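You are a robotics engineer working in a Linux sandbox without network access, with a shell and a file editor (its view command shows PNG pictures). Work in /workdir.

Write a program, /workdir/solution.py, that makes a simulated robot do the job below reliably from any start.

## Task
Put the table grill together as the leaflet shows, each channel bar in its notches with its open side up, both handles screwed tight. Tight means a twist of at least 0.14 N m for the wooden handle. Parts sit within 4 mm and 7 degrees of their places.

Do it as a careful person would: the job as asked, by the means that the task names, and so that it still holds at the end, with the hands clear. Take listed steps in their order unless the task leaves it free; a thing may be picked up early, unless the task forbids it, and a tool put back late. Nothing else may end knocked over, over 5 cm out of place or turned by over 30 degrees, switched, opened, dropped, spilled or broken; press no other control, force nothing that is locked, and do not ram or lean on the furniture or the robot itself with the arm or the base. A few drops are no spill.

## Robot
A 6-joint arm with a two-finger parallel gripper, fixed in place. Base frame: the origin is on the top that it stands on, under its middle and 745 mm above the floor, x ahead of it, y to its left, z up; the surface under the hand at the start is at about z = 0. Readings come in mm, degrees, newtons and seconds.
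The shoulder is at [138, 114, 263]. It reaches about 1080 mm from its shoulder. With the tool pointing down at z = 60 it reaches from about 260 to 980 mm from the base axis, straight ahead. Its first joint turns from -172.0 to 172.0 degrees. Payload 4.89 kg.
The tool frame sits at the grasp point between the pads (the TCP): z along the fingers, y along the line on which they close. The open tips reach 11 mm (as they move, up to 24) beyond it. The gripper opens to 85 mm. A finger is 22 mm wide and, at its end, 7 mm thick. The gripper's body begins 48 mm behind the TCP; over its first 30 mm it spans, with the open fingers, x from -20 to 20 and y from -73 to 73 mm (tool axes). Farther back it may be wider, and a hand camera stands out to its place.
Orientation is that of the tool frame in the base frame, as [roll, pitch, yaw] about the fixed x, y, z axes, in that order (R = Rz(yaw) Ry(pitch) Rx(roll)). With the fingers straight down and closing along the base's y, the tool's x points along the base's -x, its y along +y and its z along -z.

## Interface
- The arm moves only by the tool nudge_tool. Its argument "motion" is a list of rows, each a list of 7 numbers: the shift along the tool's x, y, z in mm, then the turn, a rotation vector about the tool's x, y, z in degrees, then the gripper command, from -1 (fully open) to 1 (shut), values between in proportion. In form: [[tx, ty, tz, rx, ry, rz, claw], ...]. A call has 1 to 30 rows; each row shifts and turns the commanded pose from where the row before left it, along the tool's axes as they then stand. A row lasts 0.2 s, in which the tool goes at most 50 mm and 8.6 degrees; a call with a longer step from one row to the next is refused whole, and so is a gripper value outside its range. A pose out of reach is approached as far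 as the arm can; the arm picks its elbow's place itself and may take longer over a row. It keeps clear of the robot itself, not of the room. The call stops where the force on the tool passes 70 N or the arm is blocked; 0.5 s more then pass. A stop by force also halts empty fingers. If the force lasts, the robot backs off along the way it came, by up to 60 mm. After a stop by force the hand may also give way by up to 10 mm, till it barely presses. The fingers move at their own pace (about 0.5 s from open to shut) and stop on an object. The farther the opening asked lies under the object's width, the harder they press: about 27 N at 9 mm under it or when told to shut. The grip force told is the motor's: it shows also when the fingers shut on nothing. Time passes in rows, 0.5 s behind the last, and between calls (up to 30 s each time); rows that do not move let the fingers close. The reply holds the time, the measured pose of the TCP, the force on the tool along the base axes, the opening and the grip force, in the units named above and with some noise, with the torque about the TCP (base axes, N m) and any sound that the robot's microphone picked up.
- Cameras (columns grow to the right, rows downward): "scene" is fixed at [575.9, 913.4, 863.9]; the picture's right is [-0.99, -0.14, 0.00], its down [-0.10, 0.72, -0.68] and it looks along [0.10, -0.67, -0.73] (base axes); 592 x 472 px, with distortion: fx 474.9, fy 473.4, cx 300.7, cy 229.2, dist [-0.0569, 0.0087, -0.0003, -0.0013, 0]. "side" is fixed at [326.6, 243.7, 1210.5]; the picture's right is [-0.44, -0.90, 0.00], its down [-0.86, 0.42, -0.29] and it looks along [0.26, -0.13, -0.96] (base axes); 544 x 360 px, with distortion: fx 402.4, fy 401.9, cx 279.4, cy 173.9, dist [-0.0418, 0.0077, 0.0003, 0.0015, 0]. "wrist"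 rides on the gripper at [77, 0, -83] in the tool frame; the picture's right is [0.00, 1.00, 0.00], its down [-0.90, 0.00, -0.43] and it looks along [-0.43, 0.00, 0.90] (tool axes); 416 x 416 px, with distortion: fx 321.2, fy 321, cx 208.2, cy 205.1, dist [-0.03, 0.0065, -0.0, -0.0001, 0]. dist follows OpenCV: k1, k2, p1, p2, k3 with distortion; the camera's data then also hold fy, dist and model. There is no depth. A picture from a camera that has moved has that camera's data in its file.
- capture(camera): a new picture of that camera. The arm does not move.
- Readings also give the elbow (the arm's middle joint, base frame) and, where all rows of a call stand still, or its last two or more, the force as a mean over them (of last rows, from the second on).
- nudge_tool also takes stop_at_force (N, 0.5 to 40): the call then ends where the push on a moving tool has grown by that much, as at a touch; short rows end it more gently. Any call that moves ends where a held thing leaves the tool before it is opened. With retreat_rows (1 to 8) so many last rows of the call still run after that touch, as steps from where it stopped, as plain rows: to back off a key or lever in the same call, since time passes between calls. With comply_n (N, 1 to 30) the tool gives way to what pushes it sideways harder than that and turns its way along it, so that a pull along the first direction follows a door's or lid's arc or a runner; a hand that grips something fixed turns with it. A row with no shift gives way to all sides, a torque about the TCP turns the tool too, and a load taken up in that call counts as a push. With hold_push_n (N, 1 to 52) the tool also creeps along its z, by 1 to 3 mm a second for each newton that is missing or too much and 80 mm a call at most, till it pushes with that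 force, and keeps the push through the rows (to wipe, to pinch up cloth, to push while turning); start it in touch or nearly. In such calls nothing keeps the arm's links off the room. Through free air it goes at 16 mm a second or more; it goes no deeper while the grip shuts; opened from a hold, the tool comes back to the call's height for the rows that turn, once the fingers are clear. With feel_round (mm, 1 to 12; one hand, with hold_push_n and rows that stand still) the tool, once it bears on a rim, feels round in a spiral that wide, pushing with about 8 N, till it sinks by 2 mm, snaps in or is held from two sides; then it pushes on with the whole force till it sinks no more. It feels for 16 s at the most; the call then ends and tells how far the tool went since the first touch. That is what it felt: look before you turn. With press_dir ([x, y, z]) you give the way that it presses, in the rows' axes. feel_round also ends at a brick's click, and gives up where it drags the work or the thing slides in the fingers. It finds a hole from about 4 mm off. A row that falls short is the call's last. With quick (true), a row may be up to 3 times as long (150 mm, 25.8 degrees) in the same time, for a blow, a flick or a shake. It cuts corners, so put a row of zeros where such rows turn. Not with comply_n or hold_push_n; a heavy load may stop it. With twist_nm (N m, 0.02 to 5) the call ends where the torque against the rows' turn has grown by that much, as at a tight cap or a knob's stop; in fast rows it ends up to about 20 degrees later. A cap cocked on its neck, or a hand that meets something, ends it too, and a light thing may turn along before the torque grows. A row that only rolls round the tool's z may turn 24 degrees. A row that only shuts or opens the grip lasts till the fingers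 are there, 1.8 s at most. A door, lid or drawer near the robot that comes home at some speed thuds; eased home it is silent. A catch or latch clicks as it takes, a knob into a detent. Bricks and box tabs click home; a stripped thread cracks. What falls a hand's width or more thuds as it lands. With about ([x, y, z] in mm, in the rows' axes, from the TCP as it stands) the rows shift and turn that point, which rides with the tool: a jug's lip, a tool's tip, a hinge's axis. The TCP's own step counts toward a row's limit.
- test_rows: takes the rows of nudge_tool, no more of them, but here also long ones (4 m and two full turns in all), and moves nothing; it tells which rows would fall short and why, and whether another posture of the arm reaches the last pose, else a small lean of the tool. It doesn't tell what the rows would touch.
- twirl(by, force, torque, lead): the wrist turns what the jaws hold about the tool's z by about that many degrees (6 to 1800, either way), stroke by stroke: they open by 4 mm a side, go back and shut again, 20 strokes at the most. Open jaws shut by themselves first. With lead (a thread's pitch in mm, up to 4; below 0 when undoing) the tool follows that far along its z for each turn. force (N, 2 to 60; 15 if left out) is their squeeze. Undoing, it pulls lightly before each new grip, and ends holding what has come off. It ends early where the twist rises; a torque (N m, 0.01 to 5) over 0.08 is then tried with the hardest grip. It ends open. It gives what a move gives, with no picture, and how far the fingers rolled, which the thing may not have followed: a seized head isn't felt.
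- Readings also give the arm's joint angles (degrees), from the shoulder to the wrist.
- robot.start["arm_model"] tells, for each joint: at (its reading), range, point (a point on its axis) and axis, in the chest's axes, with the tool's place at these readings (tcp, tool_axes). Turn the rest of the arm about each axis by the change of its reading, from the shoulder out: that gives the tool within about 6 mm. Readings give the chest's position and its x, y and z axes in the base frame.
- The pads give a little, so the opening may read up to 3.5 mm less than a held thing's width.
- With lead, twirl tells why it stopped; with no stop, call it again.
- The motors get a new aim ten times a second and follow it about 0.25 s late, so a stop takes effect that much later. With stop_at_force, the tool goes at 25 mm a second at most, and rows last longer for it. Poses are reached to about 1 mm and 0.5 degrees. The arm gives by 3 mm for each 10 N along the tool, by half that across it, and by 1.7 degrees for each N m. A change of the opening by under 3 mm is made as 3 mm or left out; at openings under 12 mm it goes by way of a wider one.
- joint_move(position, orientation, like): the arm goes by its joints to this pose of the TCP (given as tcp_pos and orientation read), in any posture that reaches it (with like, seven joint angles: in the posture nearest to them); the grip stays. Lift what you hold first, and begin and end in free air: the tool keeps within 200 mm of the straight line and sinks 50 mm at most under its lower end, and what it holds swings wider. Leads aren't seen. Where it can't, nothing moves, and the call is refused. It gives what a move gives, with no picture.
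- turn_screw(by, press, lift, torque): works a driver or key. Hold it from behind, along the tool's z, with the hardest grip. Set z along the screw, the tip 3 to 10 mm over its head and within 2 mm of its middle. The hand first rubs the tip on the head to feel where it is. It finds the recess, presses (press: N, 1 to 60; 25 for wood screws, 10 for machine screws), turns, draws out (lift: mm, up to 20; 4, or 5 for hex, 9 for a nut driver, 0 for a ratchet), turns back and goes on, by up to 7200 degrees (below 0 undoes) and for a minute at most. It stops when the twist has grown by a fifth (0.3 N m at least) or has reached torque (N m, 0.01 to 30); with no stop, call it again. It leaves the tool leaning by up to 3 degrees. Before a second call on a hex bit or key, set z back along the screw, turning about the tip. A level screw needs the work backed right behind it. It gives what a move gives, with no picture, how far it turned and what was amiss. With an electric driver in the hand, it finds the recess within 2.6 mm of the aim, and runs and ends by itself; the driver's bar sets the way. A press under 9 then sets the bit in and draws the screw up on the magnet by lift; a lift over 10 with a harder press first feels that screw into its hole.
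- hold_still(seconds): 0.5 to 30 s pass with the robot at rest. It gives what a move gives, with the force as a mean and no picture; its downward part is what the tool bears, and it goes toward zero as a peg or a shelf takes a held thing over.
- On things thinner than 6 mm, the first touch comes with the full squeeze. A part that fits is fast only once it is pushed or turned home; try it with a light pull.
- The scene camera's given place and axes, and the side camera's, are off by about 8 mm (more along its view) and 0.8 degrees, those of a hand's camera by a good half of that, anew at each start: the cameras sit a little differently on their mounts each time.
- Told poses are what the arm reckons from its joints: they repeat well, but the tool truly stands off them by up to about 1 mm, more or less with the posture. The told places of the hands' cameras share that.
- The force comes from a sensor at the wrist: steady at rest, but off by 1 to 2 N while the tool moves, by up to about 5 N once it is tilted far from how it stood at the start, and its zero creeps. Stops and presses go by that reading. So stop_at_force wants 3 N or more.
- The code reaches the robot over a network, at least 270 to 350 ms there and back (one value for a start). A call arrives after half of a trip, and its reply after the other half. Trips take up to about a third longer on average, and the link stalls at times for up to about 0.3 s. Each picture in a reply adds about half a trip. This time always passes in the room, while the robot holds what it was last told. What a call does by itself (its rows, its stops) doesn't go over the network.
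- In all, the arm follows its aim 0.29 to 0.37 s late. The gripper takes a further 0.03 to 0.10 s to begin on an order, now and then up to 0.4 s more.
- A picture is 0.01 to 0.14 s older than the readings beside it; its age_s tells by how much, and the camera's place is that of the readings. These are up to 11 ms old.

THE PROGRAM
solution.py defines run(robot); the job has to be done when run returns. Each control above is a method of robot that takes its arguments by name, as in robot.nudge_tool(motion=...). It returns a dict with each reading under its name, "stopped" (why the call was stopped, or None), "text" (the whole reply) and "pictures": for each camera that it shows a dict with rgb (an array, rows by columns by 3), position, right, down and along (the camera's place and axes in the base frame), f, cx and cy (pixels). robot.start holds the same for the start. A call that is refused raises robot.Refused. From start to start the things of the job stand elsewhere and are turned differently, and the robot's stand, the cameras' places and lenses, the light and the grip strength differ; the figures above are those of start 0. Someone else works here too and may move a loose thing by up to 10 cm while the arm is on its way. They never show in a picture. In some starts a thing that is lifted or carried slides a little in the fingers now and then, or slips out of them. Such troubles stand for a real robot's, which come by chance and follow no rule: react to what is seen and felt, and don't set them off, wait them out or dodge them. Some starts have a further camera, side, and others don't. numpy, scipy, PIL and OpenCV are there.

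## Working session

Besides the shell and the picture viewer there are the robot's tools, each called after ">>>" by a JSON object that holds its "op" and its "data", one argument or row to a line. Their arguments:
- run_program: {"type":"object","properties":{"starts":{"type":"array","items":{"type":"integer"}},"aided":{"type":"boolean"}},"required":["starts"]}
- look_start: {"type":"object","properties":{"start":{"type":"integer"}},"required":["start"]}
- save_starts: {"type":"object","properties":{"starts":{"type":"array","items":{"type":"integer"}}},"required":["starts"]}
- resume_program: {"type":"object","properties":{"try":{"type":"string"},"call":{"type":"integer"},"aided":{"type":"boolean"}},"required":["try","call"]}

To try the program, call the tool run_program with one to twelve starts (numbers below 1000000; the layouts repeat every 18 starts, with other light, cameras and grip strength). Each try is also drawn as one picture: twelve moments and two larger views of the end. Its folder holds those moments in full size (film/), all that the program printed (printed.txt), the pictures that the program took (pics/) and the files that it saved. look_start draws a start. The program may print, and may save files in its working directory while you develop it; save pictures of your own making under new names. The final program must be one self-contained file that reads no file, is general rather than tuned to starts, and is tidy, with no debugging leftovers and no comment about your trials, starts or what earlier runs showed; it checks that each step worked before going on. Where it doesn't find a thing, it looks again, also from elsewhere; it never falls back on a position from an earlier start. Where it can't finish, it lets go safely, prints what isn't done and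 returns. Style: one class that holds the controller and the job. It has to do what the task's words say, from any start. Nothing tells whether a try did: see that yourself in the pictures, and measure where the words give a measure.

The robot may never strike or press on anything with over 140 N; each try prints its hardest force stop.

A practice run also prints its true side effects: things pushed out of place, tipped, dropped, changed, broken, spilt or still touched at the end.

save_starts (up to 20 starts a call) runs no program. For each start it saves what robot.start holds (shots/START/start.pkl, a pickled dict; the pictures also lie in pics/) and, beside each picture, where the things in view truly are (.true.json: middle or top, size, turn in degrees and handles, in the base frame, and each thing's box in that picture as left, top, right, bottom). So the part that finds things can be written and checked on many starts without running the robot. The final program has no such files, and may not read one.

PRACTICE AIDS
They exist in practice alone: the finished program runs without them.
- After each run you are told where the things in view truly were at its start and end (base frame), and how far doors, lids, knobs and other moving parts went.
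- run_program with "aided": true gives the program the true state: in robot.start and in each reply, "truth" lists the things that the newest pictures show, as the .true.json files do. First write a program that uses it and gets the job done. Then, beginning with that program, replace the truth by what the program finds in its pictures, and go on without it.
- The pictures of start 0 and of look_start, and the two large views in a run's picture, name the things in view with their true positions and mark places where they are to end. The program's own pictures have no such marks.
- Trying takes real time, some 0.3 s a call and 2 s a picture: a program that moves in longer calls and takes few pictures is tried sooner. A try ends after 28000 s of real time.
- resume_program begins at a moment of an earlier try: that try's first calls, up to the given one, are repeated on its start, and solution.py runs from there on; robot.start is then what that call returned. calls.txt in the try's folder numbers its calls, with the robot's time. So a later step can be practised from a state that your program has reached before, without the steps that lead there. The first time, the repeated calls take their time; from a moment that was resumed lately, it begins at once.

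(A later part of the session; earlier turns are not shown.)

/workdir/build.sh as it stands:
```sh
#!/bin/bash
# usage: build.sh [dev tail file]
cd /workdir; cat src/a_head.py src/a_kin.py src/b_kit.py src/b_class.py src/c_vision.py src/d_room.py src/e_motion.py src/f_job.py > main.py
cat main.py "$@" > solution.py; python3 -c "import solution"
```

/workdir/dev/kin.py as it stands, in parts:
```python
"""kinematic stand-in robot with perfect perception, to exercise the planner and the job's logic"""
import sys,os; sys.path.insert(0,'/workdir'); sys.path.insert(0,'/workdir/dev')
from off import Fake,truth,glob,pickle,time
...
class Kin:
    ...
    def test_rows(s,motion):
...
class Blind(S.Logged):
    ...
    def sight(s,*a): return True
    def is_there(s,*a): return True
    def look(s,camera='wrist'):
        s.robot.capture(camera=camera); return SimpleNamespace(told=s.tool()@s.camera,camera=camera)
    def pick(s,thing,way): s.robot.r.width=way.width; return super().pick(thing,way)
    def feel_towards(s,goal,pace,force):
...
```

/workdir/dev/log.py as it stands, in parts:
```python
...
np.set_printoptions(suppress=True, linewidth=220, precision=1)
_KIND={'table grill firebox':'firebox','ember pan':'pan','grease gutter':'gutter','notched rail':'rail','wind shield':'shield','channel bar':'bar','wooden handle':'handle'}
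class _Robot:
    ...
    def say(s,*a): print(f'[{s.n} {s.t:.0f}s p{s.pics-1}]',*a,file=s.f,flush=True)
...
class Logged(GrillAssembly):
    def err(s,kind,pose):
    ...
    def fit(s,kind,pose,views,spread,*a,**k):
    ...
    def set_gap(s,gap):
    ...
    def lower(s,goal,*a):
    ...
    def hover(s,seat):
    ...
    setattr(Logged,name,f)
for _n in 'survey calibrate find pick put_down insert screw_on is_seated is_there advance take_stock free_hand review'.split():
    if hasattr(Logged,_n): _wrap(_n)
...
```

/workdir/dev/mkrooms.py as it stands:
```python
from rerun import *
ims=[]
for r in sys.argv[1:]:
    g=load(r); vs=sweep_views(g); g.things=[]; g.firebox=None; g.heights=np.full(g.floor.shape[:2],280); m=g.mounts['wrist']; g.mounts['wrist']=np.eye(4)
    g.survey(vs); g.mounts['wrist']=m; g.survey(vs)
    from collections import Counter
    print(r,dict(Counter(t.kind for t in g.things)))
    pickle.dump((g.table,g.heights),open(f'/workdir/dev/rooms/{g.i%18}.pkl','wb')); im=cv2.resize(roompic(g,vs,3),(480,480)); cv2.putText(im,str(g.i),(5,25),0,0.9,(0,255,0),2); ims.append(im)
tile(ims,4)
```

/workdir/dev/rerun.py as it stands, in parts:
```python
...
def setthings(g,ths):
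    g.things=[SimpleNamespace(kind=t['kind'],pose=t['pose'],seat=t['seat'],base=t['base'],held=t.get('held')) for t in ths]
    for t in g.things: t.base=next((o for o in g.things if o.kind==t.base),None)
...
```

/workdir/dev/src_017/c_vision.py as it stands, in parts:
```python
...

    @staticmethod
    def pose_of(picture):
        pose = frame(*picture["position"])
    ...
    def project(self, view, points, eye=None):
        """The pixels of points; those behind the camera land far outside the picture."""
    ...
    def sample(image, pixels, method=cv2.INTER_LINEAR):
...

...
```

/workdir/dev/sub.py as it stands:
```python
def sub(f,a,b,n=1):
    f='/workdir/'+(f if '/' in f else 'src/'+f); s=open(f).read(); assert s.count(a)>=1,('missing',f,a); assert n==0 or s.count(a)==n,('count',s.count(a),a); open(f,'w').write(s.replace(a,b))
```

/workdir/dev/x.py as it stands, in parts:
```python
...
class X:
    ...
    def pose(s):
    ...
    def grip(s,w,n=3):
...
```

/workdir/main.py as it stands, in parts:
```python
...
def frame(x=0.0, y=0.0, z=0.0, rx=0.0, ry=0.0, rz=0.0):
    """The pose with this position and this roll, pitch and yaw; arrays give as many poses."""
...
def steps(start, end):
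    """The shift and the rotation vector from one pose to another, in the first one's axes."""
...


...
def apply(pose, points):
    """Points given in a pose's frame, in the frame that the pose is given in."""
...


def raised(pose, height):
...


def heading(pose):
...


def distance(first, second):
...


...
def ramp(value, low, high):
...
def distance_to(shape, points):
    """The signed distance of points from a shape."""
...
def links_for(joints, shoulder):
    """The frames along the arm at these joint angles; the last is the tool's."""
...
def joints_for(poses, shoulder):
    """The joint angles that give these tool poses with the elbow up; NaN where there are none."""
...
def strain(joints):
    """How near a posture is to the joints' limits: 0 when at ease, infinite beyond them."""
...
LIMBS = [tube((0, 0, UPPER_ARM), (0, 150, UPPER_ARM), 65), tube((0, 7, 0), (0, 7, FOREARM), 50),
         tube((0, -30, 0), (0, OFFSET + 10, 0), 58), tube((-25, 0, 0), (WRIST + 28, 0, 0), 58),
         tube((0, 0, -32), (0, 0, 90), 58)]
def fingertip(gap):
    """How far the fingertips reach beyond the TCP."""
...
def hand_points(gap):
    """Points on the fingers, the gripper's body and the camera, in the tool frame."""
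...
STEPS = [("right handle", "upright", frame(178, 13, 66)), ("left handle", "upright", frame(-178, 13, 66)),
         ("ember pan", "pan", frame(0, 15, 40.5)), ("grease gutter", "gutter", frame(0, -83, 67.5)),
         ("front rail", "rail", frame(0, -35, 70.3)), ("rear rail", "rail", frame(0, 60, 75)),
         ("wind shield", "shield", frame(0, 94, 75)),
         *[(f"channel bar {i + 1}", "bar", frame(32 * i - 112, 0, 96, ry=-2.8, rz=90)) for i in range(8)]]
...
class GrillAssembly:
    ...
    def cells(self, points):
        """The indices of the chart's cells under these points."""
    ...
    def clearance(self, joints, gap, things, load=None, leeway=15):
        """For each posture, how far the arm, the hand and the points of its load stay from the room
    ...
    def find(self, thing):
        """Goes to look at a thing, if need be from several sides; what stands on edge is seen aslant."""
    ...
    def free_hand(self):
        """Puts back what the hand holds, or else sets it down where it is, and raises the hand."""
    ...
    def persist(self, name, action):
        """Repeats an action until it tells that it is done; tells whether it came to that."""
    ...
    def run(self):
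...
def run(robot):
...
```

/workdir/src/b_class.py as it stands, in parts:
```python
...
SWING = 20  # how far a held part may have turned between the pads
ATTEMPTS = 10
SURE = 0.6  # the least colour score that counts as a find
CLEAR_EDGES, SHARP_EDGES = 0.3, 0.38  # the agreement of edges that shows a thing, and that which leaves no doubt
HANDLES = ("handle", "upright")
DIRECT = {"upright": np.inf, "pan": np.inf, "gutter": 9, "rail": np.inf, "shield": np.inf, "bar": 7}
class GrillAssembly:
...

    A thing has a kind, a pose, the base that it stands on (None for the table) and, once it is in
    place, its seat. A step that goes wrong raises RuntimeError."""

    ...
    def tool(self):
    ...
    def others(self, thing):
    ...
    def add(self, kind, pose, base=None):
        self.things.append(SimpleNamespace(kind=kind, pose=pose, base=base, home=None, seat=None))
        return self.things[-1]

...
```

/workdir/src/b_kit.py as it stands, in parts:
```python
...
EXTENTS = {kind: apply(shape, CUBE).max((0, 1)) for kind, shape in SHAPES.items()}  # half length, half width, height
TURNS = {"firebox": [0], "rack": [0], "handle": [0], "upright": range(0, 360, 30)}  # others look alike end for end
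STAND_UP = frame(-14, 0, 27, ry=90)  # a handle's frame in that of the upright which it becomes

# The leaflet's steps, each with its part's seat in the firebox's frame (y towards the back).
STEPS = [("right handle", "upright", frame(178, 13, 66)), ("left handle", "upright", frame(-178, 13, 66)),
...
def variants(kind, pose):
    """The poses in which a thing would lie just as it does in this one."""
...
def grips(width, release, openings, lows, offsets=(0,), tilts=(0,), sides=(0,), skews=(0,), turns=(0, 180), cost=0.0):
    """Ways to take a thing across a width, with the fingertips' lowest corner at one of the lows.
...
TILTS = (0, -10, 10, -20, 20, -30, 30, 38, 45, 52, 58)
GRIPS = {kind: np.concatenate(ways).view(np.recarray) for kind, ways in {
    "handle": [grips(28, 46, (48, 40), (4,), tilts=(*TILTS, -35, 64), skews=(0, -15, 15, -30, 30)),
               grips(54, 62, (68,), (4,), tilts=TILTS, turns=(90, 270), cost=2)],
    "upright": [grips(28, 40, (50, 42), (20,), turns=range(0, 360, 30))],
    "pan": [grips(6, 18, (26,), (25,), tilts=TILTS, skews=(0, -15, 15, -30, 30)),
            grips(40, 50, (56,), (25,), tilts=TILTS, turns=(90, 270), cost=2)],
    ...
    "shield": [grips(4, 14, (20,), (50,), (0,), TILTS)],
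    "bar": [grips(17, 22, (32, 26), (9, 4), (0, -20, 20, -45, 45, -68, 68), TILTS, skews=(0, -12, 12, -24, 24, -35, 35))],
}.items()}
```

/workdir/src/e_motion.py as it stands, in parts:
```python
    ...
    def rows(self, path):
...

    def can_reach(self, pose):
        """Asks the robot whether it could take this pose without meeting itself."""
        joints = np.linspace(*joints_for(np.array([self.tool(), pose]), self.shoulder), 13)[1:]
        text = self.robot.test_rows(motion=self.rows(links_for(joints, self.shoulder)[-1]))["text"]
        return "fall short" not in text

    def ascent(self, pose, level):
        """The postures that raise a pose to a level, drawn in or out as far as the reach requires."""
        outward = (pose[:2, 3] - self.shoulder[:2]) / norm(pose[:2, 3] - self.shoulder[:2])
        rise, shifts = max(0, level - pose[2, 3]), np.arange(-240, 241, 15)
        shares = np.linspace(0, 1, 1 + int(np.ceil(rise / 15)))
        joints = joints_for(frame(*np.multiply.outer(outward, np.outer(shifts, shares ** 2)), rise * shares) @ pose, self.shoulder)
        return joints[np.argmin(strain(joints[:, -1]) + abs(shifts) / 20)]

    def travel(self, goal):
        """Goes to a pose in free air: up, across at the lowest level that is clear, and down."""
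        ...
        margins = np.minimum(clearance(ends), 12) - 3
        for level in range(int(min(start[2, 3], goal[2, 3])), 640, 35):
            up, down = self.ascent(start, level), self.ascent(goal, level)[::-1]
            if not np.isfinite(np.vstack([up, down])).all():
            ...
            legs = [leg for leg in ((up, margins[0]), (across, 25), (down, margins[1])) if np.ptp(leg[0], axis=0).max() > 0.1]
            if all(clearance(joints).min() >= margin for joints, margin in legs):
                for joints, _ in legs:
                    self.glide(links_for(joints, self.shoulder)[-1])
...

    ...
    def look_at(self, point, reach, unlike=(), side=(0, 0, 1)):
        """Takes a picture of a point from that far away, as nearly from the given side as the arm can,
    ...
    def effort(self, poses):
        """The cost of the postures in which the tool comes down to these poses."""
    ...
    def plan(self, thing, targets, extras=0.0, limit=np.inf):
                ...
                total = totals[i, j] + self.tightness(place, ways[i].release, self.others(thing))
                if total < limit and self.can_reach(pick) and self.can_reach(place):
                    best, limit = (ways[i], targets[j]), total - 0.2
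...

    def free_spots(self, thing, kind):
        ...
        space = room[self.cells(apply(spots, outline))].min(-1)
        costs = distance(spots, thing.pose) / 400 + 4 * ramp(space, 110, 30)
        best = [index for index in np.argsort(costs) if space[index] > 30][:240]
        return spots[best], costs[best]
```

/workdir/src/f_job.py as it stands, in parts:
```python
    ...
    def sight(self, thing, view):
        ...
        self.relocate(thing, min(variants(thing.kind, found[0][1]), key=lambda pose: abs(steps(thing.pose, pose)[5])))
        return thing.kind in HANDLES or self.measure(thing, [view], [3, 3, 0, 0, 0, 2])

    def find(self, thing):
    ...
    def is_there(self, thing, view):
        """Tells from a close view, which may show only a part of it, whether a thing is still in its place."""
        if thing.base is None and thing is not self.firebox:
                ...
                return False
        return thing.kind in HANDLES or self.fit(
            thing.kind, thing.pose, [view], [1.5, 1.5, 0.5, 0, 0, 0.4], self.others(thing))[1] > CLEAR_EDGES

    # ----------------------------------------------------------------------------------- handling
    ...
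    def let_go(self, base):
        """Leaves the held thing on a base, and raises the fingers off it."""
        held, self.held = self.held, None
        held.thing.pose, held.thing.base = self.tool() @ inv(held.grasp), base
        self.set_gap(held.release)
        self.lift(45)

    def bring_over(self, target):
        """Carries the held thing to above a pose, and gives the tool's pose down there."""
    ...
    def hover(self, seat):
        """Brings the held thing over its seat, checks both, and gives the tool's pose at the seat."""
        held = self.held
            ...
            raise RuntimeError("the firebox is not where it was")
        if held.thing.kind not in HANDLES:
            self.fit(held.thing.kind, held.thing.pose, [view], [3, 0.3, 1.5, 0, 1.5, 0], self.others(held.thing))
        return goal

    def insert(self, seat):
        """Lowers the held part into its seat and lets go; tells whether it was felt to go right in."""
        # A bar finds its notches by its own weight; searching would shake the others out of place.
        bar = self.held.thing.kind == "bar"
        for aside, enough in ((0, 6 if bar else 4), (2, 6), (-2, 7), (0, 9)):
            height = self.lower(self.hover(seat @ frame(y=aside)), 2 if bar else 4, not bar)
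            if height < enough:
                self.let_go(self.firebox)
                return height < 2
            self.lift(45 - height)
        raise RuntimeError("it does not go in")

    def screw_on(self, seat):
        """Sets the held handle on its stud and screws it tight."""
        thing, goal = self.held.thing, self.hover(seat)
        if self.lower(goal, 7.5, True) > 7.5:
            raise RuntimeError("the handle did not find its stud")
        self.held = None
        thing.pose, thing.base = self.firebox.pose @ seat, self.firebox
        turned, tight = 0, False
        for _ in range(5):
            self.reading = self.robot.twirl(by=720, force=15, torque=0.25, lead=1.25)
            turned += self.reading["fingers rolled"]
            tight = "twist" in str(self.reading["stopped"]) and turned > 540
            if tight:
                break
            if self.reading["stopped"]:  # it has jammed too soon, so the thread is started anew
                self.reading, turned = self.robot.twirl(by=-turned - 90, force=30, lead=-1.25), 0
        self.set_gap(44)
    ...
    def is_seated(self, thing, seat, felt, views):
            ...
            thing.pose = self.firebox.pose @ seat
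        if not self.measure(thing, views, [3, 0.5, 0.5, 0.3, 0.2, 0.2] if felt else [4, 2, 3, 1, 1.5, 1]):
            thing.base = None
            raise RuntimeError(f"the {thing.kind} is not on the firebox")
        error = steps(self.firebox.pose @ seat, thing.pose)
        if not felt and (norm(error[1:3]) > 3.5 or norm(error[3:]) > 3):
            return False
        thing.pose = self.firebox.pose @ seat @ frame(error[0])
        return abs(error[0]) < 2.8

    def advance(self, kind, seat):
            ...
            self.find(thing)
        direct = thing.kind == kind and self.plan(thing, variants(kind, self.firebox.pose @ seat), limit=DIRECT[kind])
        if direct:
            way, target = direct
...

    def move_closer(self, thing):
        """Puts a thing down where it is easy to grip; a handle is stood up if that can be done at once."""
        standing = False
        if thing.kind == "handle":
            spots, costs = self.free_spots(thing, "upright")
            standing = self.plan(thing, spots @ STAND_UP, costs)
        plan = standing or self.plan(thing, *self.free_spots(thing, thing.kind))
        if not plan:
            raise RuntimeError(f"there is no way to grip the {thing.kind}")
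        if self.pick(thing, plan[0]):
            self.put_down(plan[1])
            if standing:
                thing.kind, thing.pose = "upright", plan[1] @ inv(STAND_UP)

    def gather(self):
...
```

```bash
cd /workdir && cp -r src dev/src_019 && cat > /tmp/e9.py <<'E'
import sys; sys.path.insert(0,'/workdir/dev')
from sub import sub
sub('b_kit.py','''STAND_UP = frame(-14, 0, 27, ry=90)  # a handle's frame in that of the upright which it becomes
''','''STAND_UP = frame(-14, 0, 27, ry=90)  # a handle's frame in that of the upright which it becomes
TIPPED = frame(z=11, rx=50)  # a bar that is set down like this falls onto its next side
''')
sub('b_kit.py','''TILTS, skews=(0, -12, 12, -24, 24, -35, 35))],''','''TILTS, skews=(0, -12, 12, -24, 24, -35, 35)),
            grips(17, 22, (30,), (10,), (0, -35, 35, -68, 68), TILTS, (-16, 16), (0, -18, 18, -35, 35), cost=3)],''')
sub('b_class.py','ATTEMPTS = 10','ATTEMPTS = 14')
sub('b_class.py','base=base, home=None, seat=None))','base=base, home=None, seat=None, upset=False))')
sub('b_class.py','''place, its seat. A step that goes wrong raises RuntimeError."""''','''place, its seat. A bar is upset if its open side is not up. A step that goes wrong raises RuntimeError."""''')
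sub('c_vision.py','''    @staticmethod
    def solid(things):''','''    def is_upset(self, thing, views):
        """Tells whether a thing is a bar that shows no pair of bright rims, as it would with its open side up."""
        x, y = np.meshgrid(np.arange(-75, 75), np.arange(-16, 16.1, 0.5))
        contrasts = []
        for view in views if thing.kind == "bar" else ():
            pixels = self.project(view, apply(thing.pose, np.dstack([x, y, np.full(x.shape, 16)])))
            profiles = self.sample(view.shades, pixels, cv2.INTER_CUBIC)[..., 0].reshape(len(y), 10, -1).mean(-1)
            seen = self.sample(view.clear, pixels, cv2.INTER_NEAREST).reshape(len(y), 10, -1).all((0, 2))
            rims = cv2.dilate(cv2.morphologyEx(profiles, cv2.MORPH_TOPHAT, np.ones((11, 1))), np.ones((3, 1)))
            if seen.any():
                contrasts.append(np.median(np.minimum(rims[:-31], rims[31:]).max(0)[seen]))
        return max(contrasts, default=1) < 0.12

    @staticmethod
    def solid(things):''')

sub('e_motion.py','''    def can_reach(self, pose):
        """Asks the robot whether it could take this pose without meeting itself."""
        joints = np.linspace(*joints_for(np.array([self.tool(), pose]), self.shoulder), 13)[1:]
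        text = self.robot.test_rows(motion=self.rows(links_for(joints, self.shoulder)[-1]))["text"]
        return "fall short" not in text

    def ascent(self, pose, level):
        """The postures that raise a pose to a level, drawn in or out as far as the reach requires."""
        outward = (pose[:2, 3] - self.shoulder[:2]) / norm(pose[:2, 3] - self.shoulder[:2])
        rise, shifts = max(0, level - pose[2, 3]), np.arange(-240, 241, 15)
        shares = np.linspace(0, 1, 1 + int(np.ceil(rise / 15)))
        joints = joints_for(frame(*np.multiply.outer(outward, np.outer(shifts, shares ** 2)), rise * shares) @ pose, self.shoulder)
        return joints[np.argmin(strain(joints[:, -1]) + abs(shifts) / 20)]
''','''    def can_follow(self, joints):
        """Asks the robot whether it could go through these postures without meeting itself."""
        joints = joints[np.linspace(0, len(joints) - 1, min(len(joints), 30)).round().astype(int)]
        return "fall short" not in self.robot.test_rows(motion=self.rows(links_for(joints, self.shoulder)[-1]))["text"]

    def can_reach(self, pose, height=0):
        """Asks the robot whether it could come down to a pose from that height above it."""
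        here, above, there = joints_for(np.array([self.tool(), raised(pose, height), pose]), self.shoulder)
        return self.can_follow(np.vstack([np.linspace(here, above, 13)[1:], there]))

    def ascent(self, pose, level, scatter):
        """The postures that raise a pose to a level, drawn in or out as far as the reach requires, and
        aside at random by about the scatter."""
        outward = (pose[:2, 3] - self.shoulder[:2]) / norm(pose[:2, 3] - self.shoulder[:2])
        rise, reaches = max(0, level - pose[2, 3]), np.arange(-240, 241, 15)
        shifts = np.outer(reaches, outward) + self.random.normal(0, scatter, 2)
        shares = np.linspace(0, 1, 1 + int(np.ceil((rise + 2 * scatter) / 15)))
        joints = joints_for(frame(*np.multiply.outer(shifts.T, shares ** 2), rise * shares) @ pose, self.shoulder)
        return joints[np.argmin(strain(joints[:, -1]) + abs(reaches) / 20)]
''')
sub('e_motion.py','''        for level in range(int(min(start[2, 3], goal[2, 3])), 640, 35):
            up, down = self.ascent(start, level), self.ascent(goal, level)[::-1]''','''        for scatter, level in product((0, 30, 60, 60, 90, 120), range(int(min(start[2, 3], goal[2, 3])), 640, 35)):
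            up, down = self.ascent(start, level, scatter), self.ascent(goal, level, scatter)[::-1]''')
sub('e_motion.py','''            if all(clearance(joints).min() >= margin for joints, margin in legs):
''','''            if (all(clearance(joints).min() >= margin for joints, margin in legs)
                    and self.can_follow(np.vstack([up, across, down]))):
''')
sub('e_motion.py','self.can_reach(pick) and self.can_reach(place)','self.can_reach(pick, 50) and self.can_reach(place, 50)')

sub('f_job.py','''        return thing.kind in HANDLES or self.measure(thing, [view], [3, 3, 0, 0, 0, 2])
''','''        sharp = thing.kind in HANDLES or self.measure(thing, [view], [3, 3, 0, 0, 0, 2])
        thing.upset = self.is_upset(thing, [view])
        return sharp or thing.upset
''')
sub('f_job.py','''        """Tells from a close view, which may show only a part of it, whether a thing is still in its place."""''',
'''        """Tells whether a close view, which may show little or nothing of it, agrees with a thing's place."""''')
sub('f_job.py','''        return thing.kind in HANDLES or self.fit(
            thing.kind, thing.pose, [view], [1.5, 1.5, 0.5, 0, 0, 0.4], self.others(thing))[1] > CLEAR_EDGES
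''','''        if thing.kind in HANDLES or thing.upset:
            return True
        _, agreement = self.fit(thing.kind, thing.pose, [view], [1.5, 1.5, 0.5, 0, 0, 0.4], self.others(thing))
        return not 0 < agreement < CLEAR_EDGES
''')
sub('f_job.py','''        """Leaves the held thing on a base, and raises the fingers off it."""''','''        """Leaves the held thing on a base, and draws the fingers off it."""''')
sub('f_job.py','''        self.set_gap(held.release)
        self.lift(45)
''','''        self.set_gap(held.release)
        self.feel_towards(self.tool() @ frame(z=-15), 4, 10)
        self.lift(35)
''')
sub('f_job.py','''"""Brings the held thing over its seat, checks both, and gives the tool's pose at the seat."""''','''"""Brings the held thing over its seat, checks that the firebox is there, and gives the tool's pose at the seat."""''')
sub('f_job.py','''        if held.thing.kind not in HANDLES:
            self.fit(held.thing.kind, held.thing.pose, [view], [3, 0.3, 1.5, 0, 1.5, 0], self.others(held.thing))
''','')
sub('f_job.py','''        """Lowers the held part into its seat and lets go; tells whether it was felt to go right in."""
        # A bar finds its notches by its own weight; searching would shake the others out of place.
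        bar = self.held.thing.kind == "bar"
        for aside, enough in ((0, 6 if bar else 4), (2, 6), (-2, 7), (0, 9)):
            height = self.lower(self.hover(seat @ frame(y=aside)), 2 if bar else 4, not bar)
            if height < enough:
                self.let_go(self.firebox)
                return height < 2
            self.lift(45 - height)
        raise RuntimeError("it does not go in")
''','''        """Lowers the held part into its seat and lets go; tells whether it was felt to go right in."""
        thing = self.held.thing
        for aside, enough in ((0, 6), (2, 6), (-2, 7), (0, 9)):
            # A bar finds its notches by its own weight; searching would shake the others out of place.
            height = self.lower(self.hover(seat @ frame(y=aside)), 2, thing.kind != "bar")
            if height < enough:
                self.let_go(self.firebox)
                return abs(height) < 2 or self.touch_top(thing, self.firebox.pose @ seat) < 2.2
            self.lift(45 - height)
        raise RuntimeError("it does not go in")

    def touch_top(self, thing, place):
        """Feels with the fingertips how far a thing stands above its place."""
        gap = max(0, GRIPS[thing.kind].width.min() - 9)
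        poses = variants(thing.kind, place) @ frame(z=EXTENTS[thing.kind][2] + fingertip(gap), rx=180)
        goal = poses[self.effort(poses).argmin()]
        self.set_gap(gap)
        self.travel(raised(goal, 30))
        touched = self.feel_towards(raised(goal, -5), 1.5, 4)
        height = self.tool()[2, 3] - goal[2, 3]
        self.lift(35)
        if not touched:
            thing.base = None
            raise RuntimeError(f"the {thing.kind} is not on the firebox")
        thing.pose[2, 3] = place[2, 3] + height
        return height
''')
sub('f_job.py','''[3, 0.5, 0.5, 0.3, 0.2, 0.2] if felt else [4, 2, 3, 1, 1.5, 1]):''','''[3, 0.5, 0.5, 0.3, 0.2 if felt else 1, 0.2]):''')
sub('f_job.py','''        error = steps(self.firebox.pose @ seat, thing.pose)
        if not felt and (norm(error[1:3]) > 3.5 or norm(error[3:]) > 3):
            return False
        thing.pose = self.firebox.pose @ seat @ frame(error[0])
        return abs(error[0]) < 2.8
''','''        thing.upset, error = self.is_upset(thing, views), steps(self.firebox.pose @ seat, thing.pose)[0]
        if felt:
            thing.pose = self.firebox.pose @ seat @ frame(error)
        return felt and not thing.upset and abs(error) < 2.8
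''')
sub('f_job.py','''        direct = thing.kind == kind and self.plan(thing, variants(kind, self.firebox.pose @ seat), limit=DIRECT[kind])
''','''        ready = thing.kind == kind and not thing.upset
        direct = ready and self.plan(thing, variants(kind, self.firebox.pose @ seat), limit=DIRECT[kind])
''')
sub('f_job.py','''        """Puts a thing down where it is easy to grip; a handle is stood up if that can be done at once."""
        standing = False
        if thing.kind == "handle":
            spots, costs = self.free_spots(thing, "upright")
            standing = self.plan(thing, spots @ STAND_UP, costs)
        plan = standing or self.plan(thing, *self.free_spots(thing, thing.kind))
        if not plan:
            raise RuntimeError(f"there is no way to grip the {thing.kind}")
        if self.pick(thing, plan[0]):
            self.put_down(plan[1])
            if standing:
                thing.kind, thing.pose = "upright", plan[1] @ inv(STAND_UP)
''','''        """Puts a thing down where it is easy to grip. If that can be done at once, a handle is stood up and
        an upset bar is tipped onto its next side."""
        turns = [("upright", STAND_UP)] * (thing.kind == "handle") + [("bar", TIPPED)] * thing.upset
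        for kind, turn in [*turns, (thing.kind, frame())]:
            spots, costs = self.free_spots(thing, kind)
            plan = self.plan(thing, spots @ turn, costs)
            if plan:
                if self.pick(thing, plan[0]):
                    self.put_down(plan[1])
                    thing.kind, thing.pose = kind, plan[1] @ inv(turn)
                return
        raise RuntimeError(f"there is no way to grip the {thing.kind}")
''')
sub('c_vision.py','return max(contrasts, default=1) < 0.12','return bool(max(contrasts, default=1) < 0.12)')
sub('dev/log.py',"for _n in 'survey","""def _tt(s,*a,_b=Logged.touch_top):
    h=_b(s,*a); s.robot.say('   touched top',round(h,1),s.err(a[0].kind,a[0].pose)); return h
Logged.touch_top=_tt
def _iu(s,t,v,_b=Logged.is_upset):
    r=_b(s,t,v)
    if r: s.robot.say(' -> UPSET',s.err(t.kind,t.pose))
    return r
Logged.is_upset=_iu
for _n in 'survey""")
sub('dev/kin.py',"    def is_there(s,*a): return True\n","    def is_there(s,*a): return True\n    def is_upset(s,*a): return False\n")
sub('dev/rerun.py',"held=t.get('held'))","held=t.get('held'),upset=False)")
E
python3 /tmp/e9.py && ./build.sh dev/log.py && cd dev && python3 mkrooms.py 019_start{1,9,14,15,16,17} 018_start4 >/dev/null; cd ..; time OMP_NUM_THREADS=1 python3 dev/kin.py 0-35 | awk '{ if (NF>9 || $7>25 || $9>4) print; else ok++ } END {print ok" plain"}'
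```

```text
25 sim 183 calls 147 cpu 12 downs 0 right handle: there is no way to grip the handle | not done: right handle, left handle, ember pan, grease gutte
33 sim 272 calls 190 cpu 8 downs 2 right handle: there is no way to grip the upright | not done: right handle, left handle, ember pan, grease gutte
34 plain
real	3m5.862s
user	5m58.404s
sys	0m1.544s
```

```bash
cd /workdir && grep "plan\|!!\|FIND\|PICK" v/kin/33/log.txt | cut -c1-200 | head -14; cat > /tmp/d11.py <<'E'
import sys; sys.path.insert(0,'/workdir/dev')
from kin import *
class D(Blind):
    def move_closer(s,t):
        try: return super().move_closer(t)
        except RuntimeError:
            W=GRIPS[t.kind]; c=W.cost+s.effort(t.pose@W.approach); o=np.argsort(c); print(t.kind,t.pose[:3,3],np.isfinite(c).sum())
            for i in o[:np.isfinite(c).sum()][:6]:
                P=t.pose@W[i].approach; J=joints_for(raised(P,np.r_[0:20:4,20:51:5]),s.shoulder); L=links_for(J,s.shoulder); sp=[]
                for link,own in zip(L,[*LIMBS,hand_points(W[i].opening)]):
                    p=apply(link,own).reshape(-1,3); sp.append((round((p[:,2]-s.heights[s.cells(p)]).min()),round(s.leeway[s.cells(p)].min()),round(distance_to(s.solid(s.things),p).min())))
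                print(round(c[i],1),J[0].round(),sp)
            raise KeyError
import os; os.chdir('/tmp')
for i in (25,33):
  g=D(S._Robot(Kin(i%18))); g.i=i%18; g.shake=np.random.default_rng(i)
  try: g.run()
  except KeyError: pass
E
OMP_NUM_THREADS=1 python3 /tmp/d11.py
```

```text
[62 71s p15] FIND bar[ 872. -586.    0.]
[68 76s p16]   plan bar 152 cost 7.8 x 39 z 36 tilt 10 mis [-15.8   0.   -2.8] open 30 q [-43.  78.  30. 125.  97. 143.] [-11.  27. 127. 144.  92. -11.] 5.4s
[68 76s p16] PICK bar[ 872. -586.    0.]
[86 122s p17] FIND handle[324.1 -59.4   0. ]
[93 126s p18]   plan handle 240 cost 1.6 x -17 z 28 tilt 45 mis [ 10.6   0.  -10.6] open 54 q [-79.  23. 155. 140.  65.  28.] [-89.  39. 124. 162. 135.  92.] 0.2s
[93 126s p18] PICK handle[324.1 -59.4   0. ]
[111 166s p19] FIND upright[  20. -480.    0.]
[116 174s p20]   plan upright 12 NONE 0.0s
[116 174s p20]   plan upright 240 NONE 0.0s
[116 174s p20] !! advance RuntimeError('there is no way to grip the upright')
[118 179s p20] FIND upright[  20. -480.    0.]
[122 181s p21]   plan upright 12 NONE 0.0s
[122 181s p21]   plan upright 240 NONE 0.0s
[122 181s p21] !! advance RuntimeError('there is no way to grip the upright')
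handle [ 132.6 -132.9    0. ] 60
1.9 [-85.  19. 152. 136. 106. -22.] [(465, 245, 531), (102, 265, 208), (85, 405, 164), (147, 385, 53), (92, 445, 59), (-129, 385, 10)]
2.1 [-83.  23. 147. 128. 107. -18.] [(453, 275, 513), (162, 315, 181), (89, 435, 138), (123, 415, 26), (78, 455, 38), (-129, 385, 10)]
2.4 [-86.  18. 154. 140. 106. 157.] [(469, 225, 538), (98, 245, 211), (88, 395, 174), (155, 375, 65), (98, 435, 68), (-129, 385, 10)]
2.7 [-81.  28. 142. 120. 108. -15.] [(444, 315, 491), (203, 355, 155), (195, 465, 112), (97, 445, -1), (64, 465, 13), (-129, 385, 10)]
2.9 [-85.  19. 152. 136. 106. -22.] [(465, 245, 531), (102, 265, 208), (85, 405, 164), (147, 385, 53), (92, 445, 59), (-130, 385, 6)]
3.1 [-83.  23. 147. 128. 107. -18.] [(453, 275, 513), (162, 315, 181), (89, 435, 138), (123, 415, 26), (78, 455, 38), (-130, 385, 6)]
upright [  20. -480.    0.] 0
```

```bash
cd /workdir && cat > /tmp/e10.py <<'E'
import sys; sys.path.insert(0,'/workdir/dev')
from sub import sub
sub('e_motion.py','''        costs = distance(spots, thing.pose) / 400 + 4 * ramp(space, 110, 30)
''','''        costs = distance(spots, thing.pose) / 400 + 4 * ramp(space, 110, 30)
        costs += self.effort(spots[:, None] @ frame(z=40, rx=180, rz=np.array([0, 180]))).min(1)
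''')
E
python3 /tmp/e10.py && cat > dev/j_drop.py <<'E'

def tell(g,name):
    T=g.robot.truth; T=T['things'] if isinstance(T,dict) else T; rack=[t for t in g.things if t.kind=='rack'][0]
    return [(t['name'][:6],apply(inv(rack.pose),np.array([t['centre']],float))[0].round().tolist(),round((t['yaw']-heading(rack.pose)+90)%180-90),t['tilt']) for t in T if t['name'] in('notched rail','wind shield') and distance(frame(*t['centre']),g.firebox.pose)>130]
def job(g):
    g.persist('ready',lambda:True); R=np.random.default_rng(int(abs(g.firebox.pose[0,3]*1000)))
    n=R.integers(0,3)
    for name,kind,seat in STEPS[4:4+n]: g.persist(name,partial(g.advance,kind,seat))
    rack=[t for t in g.things if t.kind=='rack'][0]
    for t in sorted([t for t in g.things if t.base is rack],key=lambda t:(t.kind=='shield',norm(t.pose[:3,3]-g.shoulder))):
        try:
            g.find(t); way,_=g.plan(t,variants(t.kind,g.firebox.pose@STEPS[6 if t.kind=='shield' else 4][2]))
            if not g.pick(t,way): continue
            h=R.uniform(0,150); tilt=R.choice([0,0,8]); g.travel(raised(g.tool(),h+1)@frame(ry=tilt)); g.held=None; g.set_gap(9); g.robot.hold_still(seconds=2); g.things.remove(t)
            vs=[]
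            for k in range(3): vs.append(g.look_at(rack.pose[:3,3],350,vs))
            print('dropped',t.kind,round(45+h),tilt,'p',g.robot.pics-1,tell(g,t.kind))
        except Exception as e: print('ex',t.kind,repr(e)[:60]); g.free_hand()
E
./build.sh dev/log.py dev/j_drop.py
```

```text
(no output)
```

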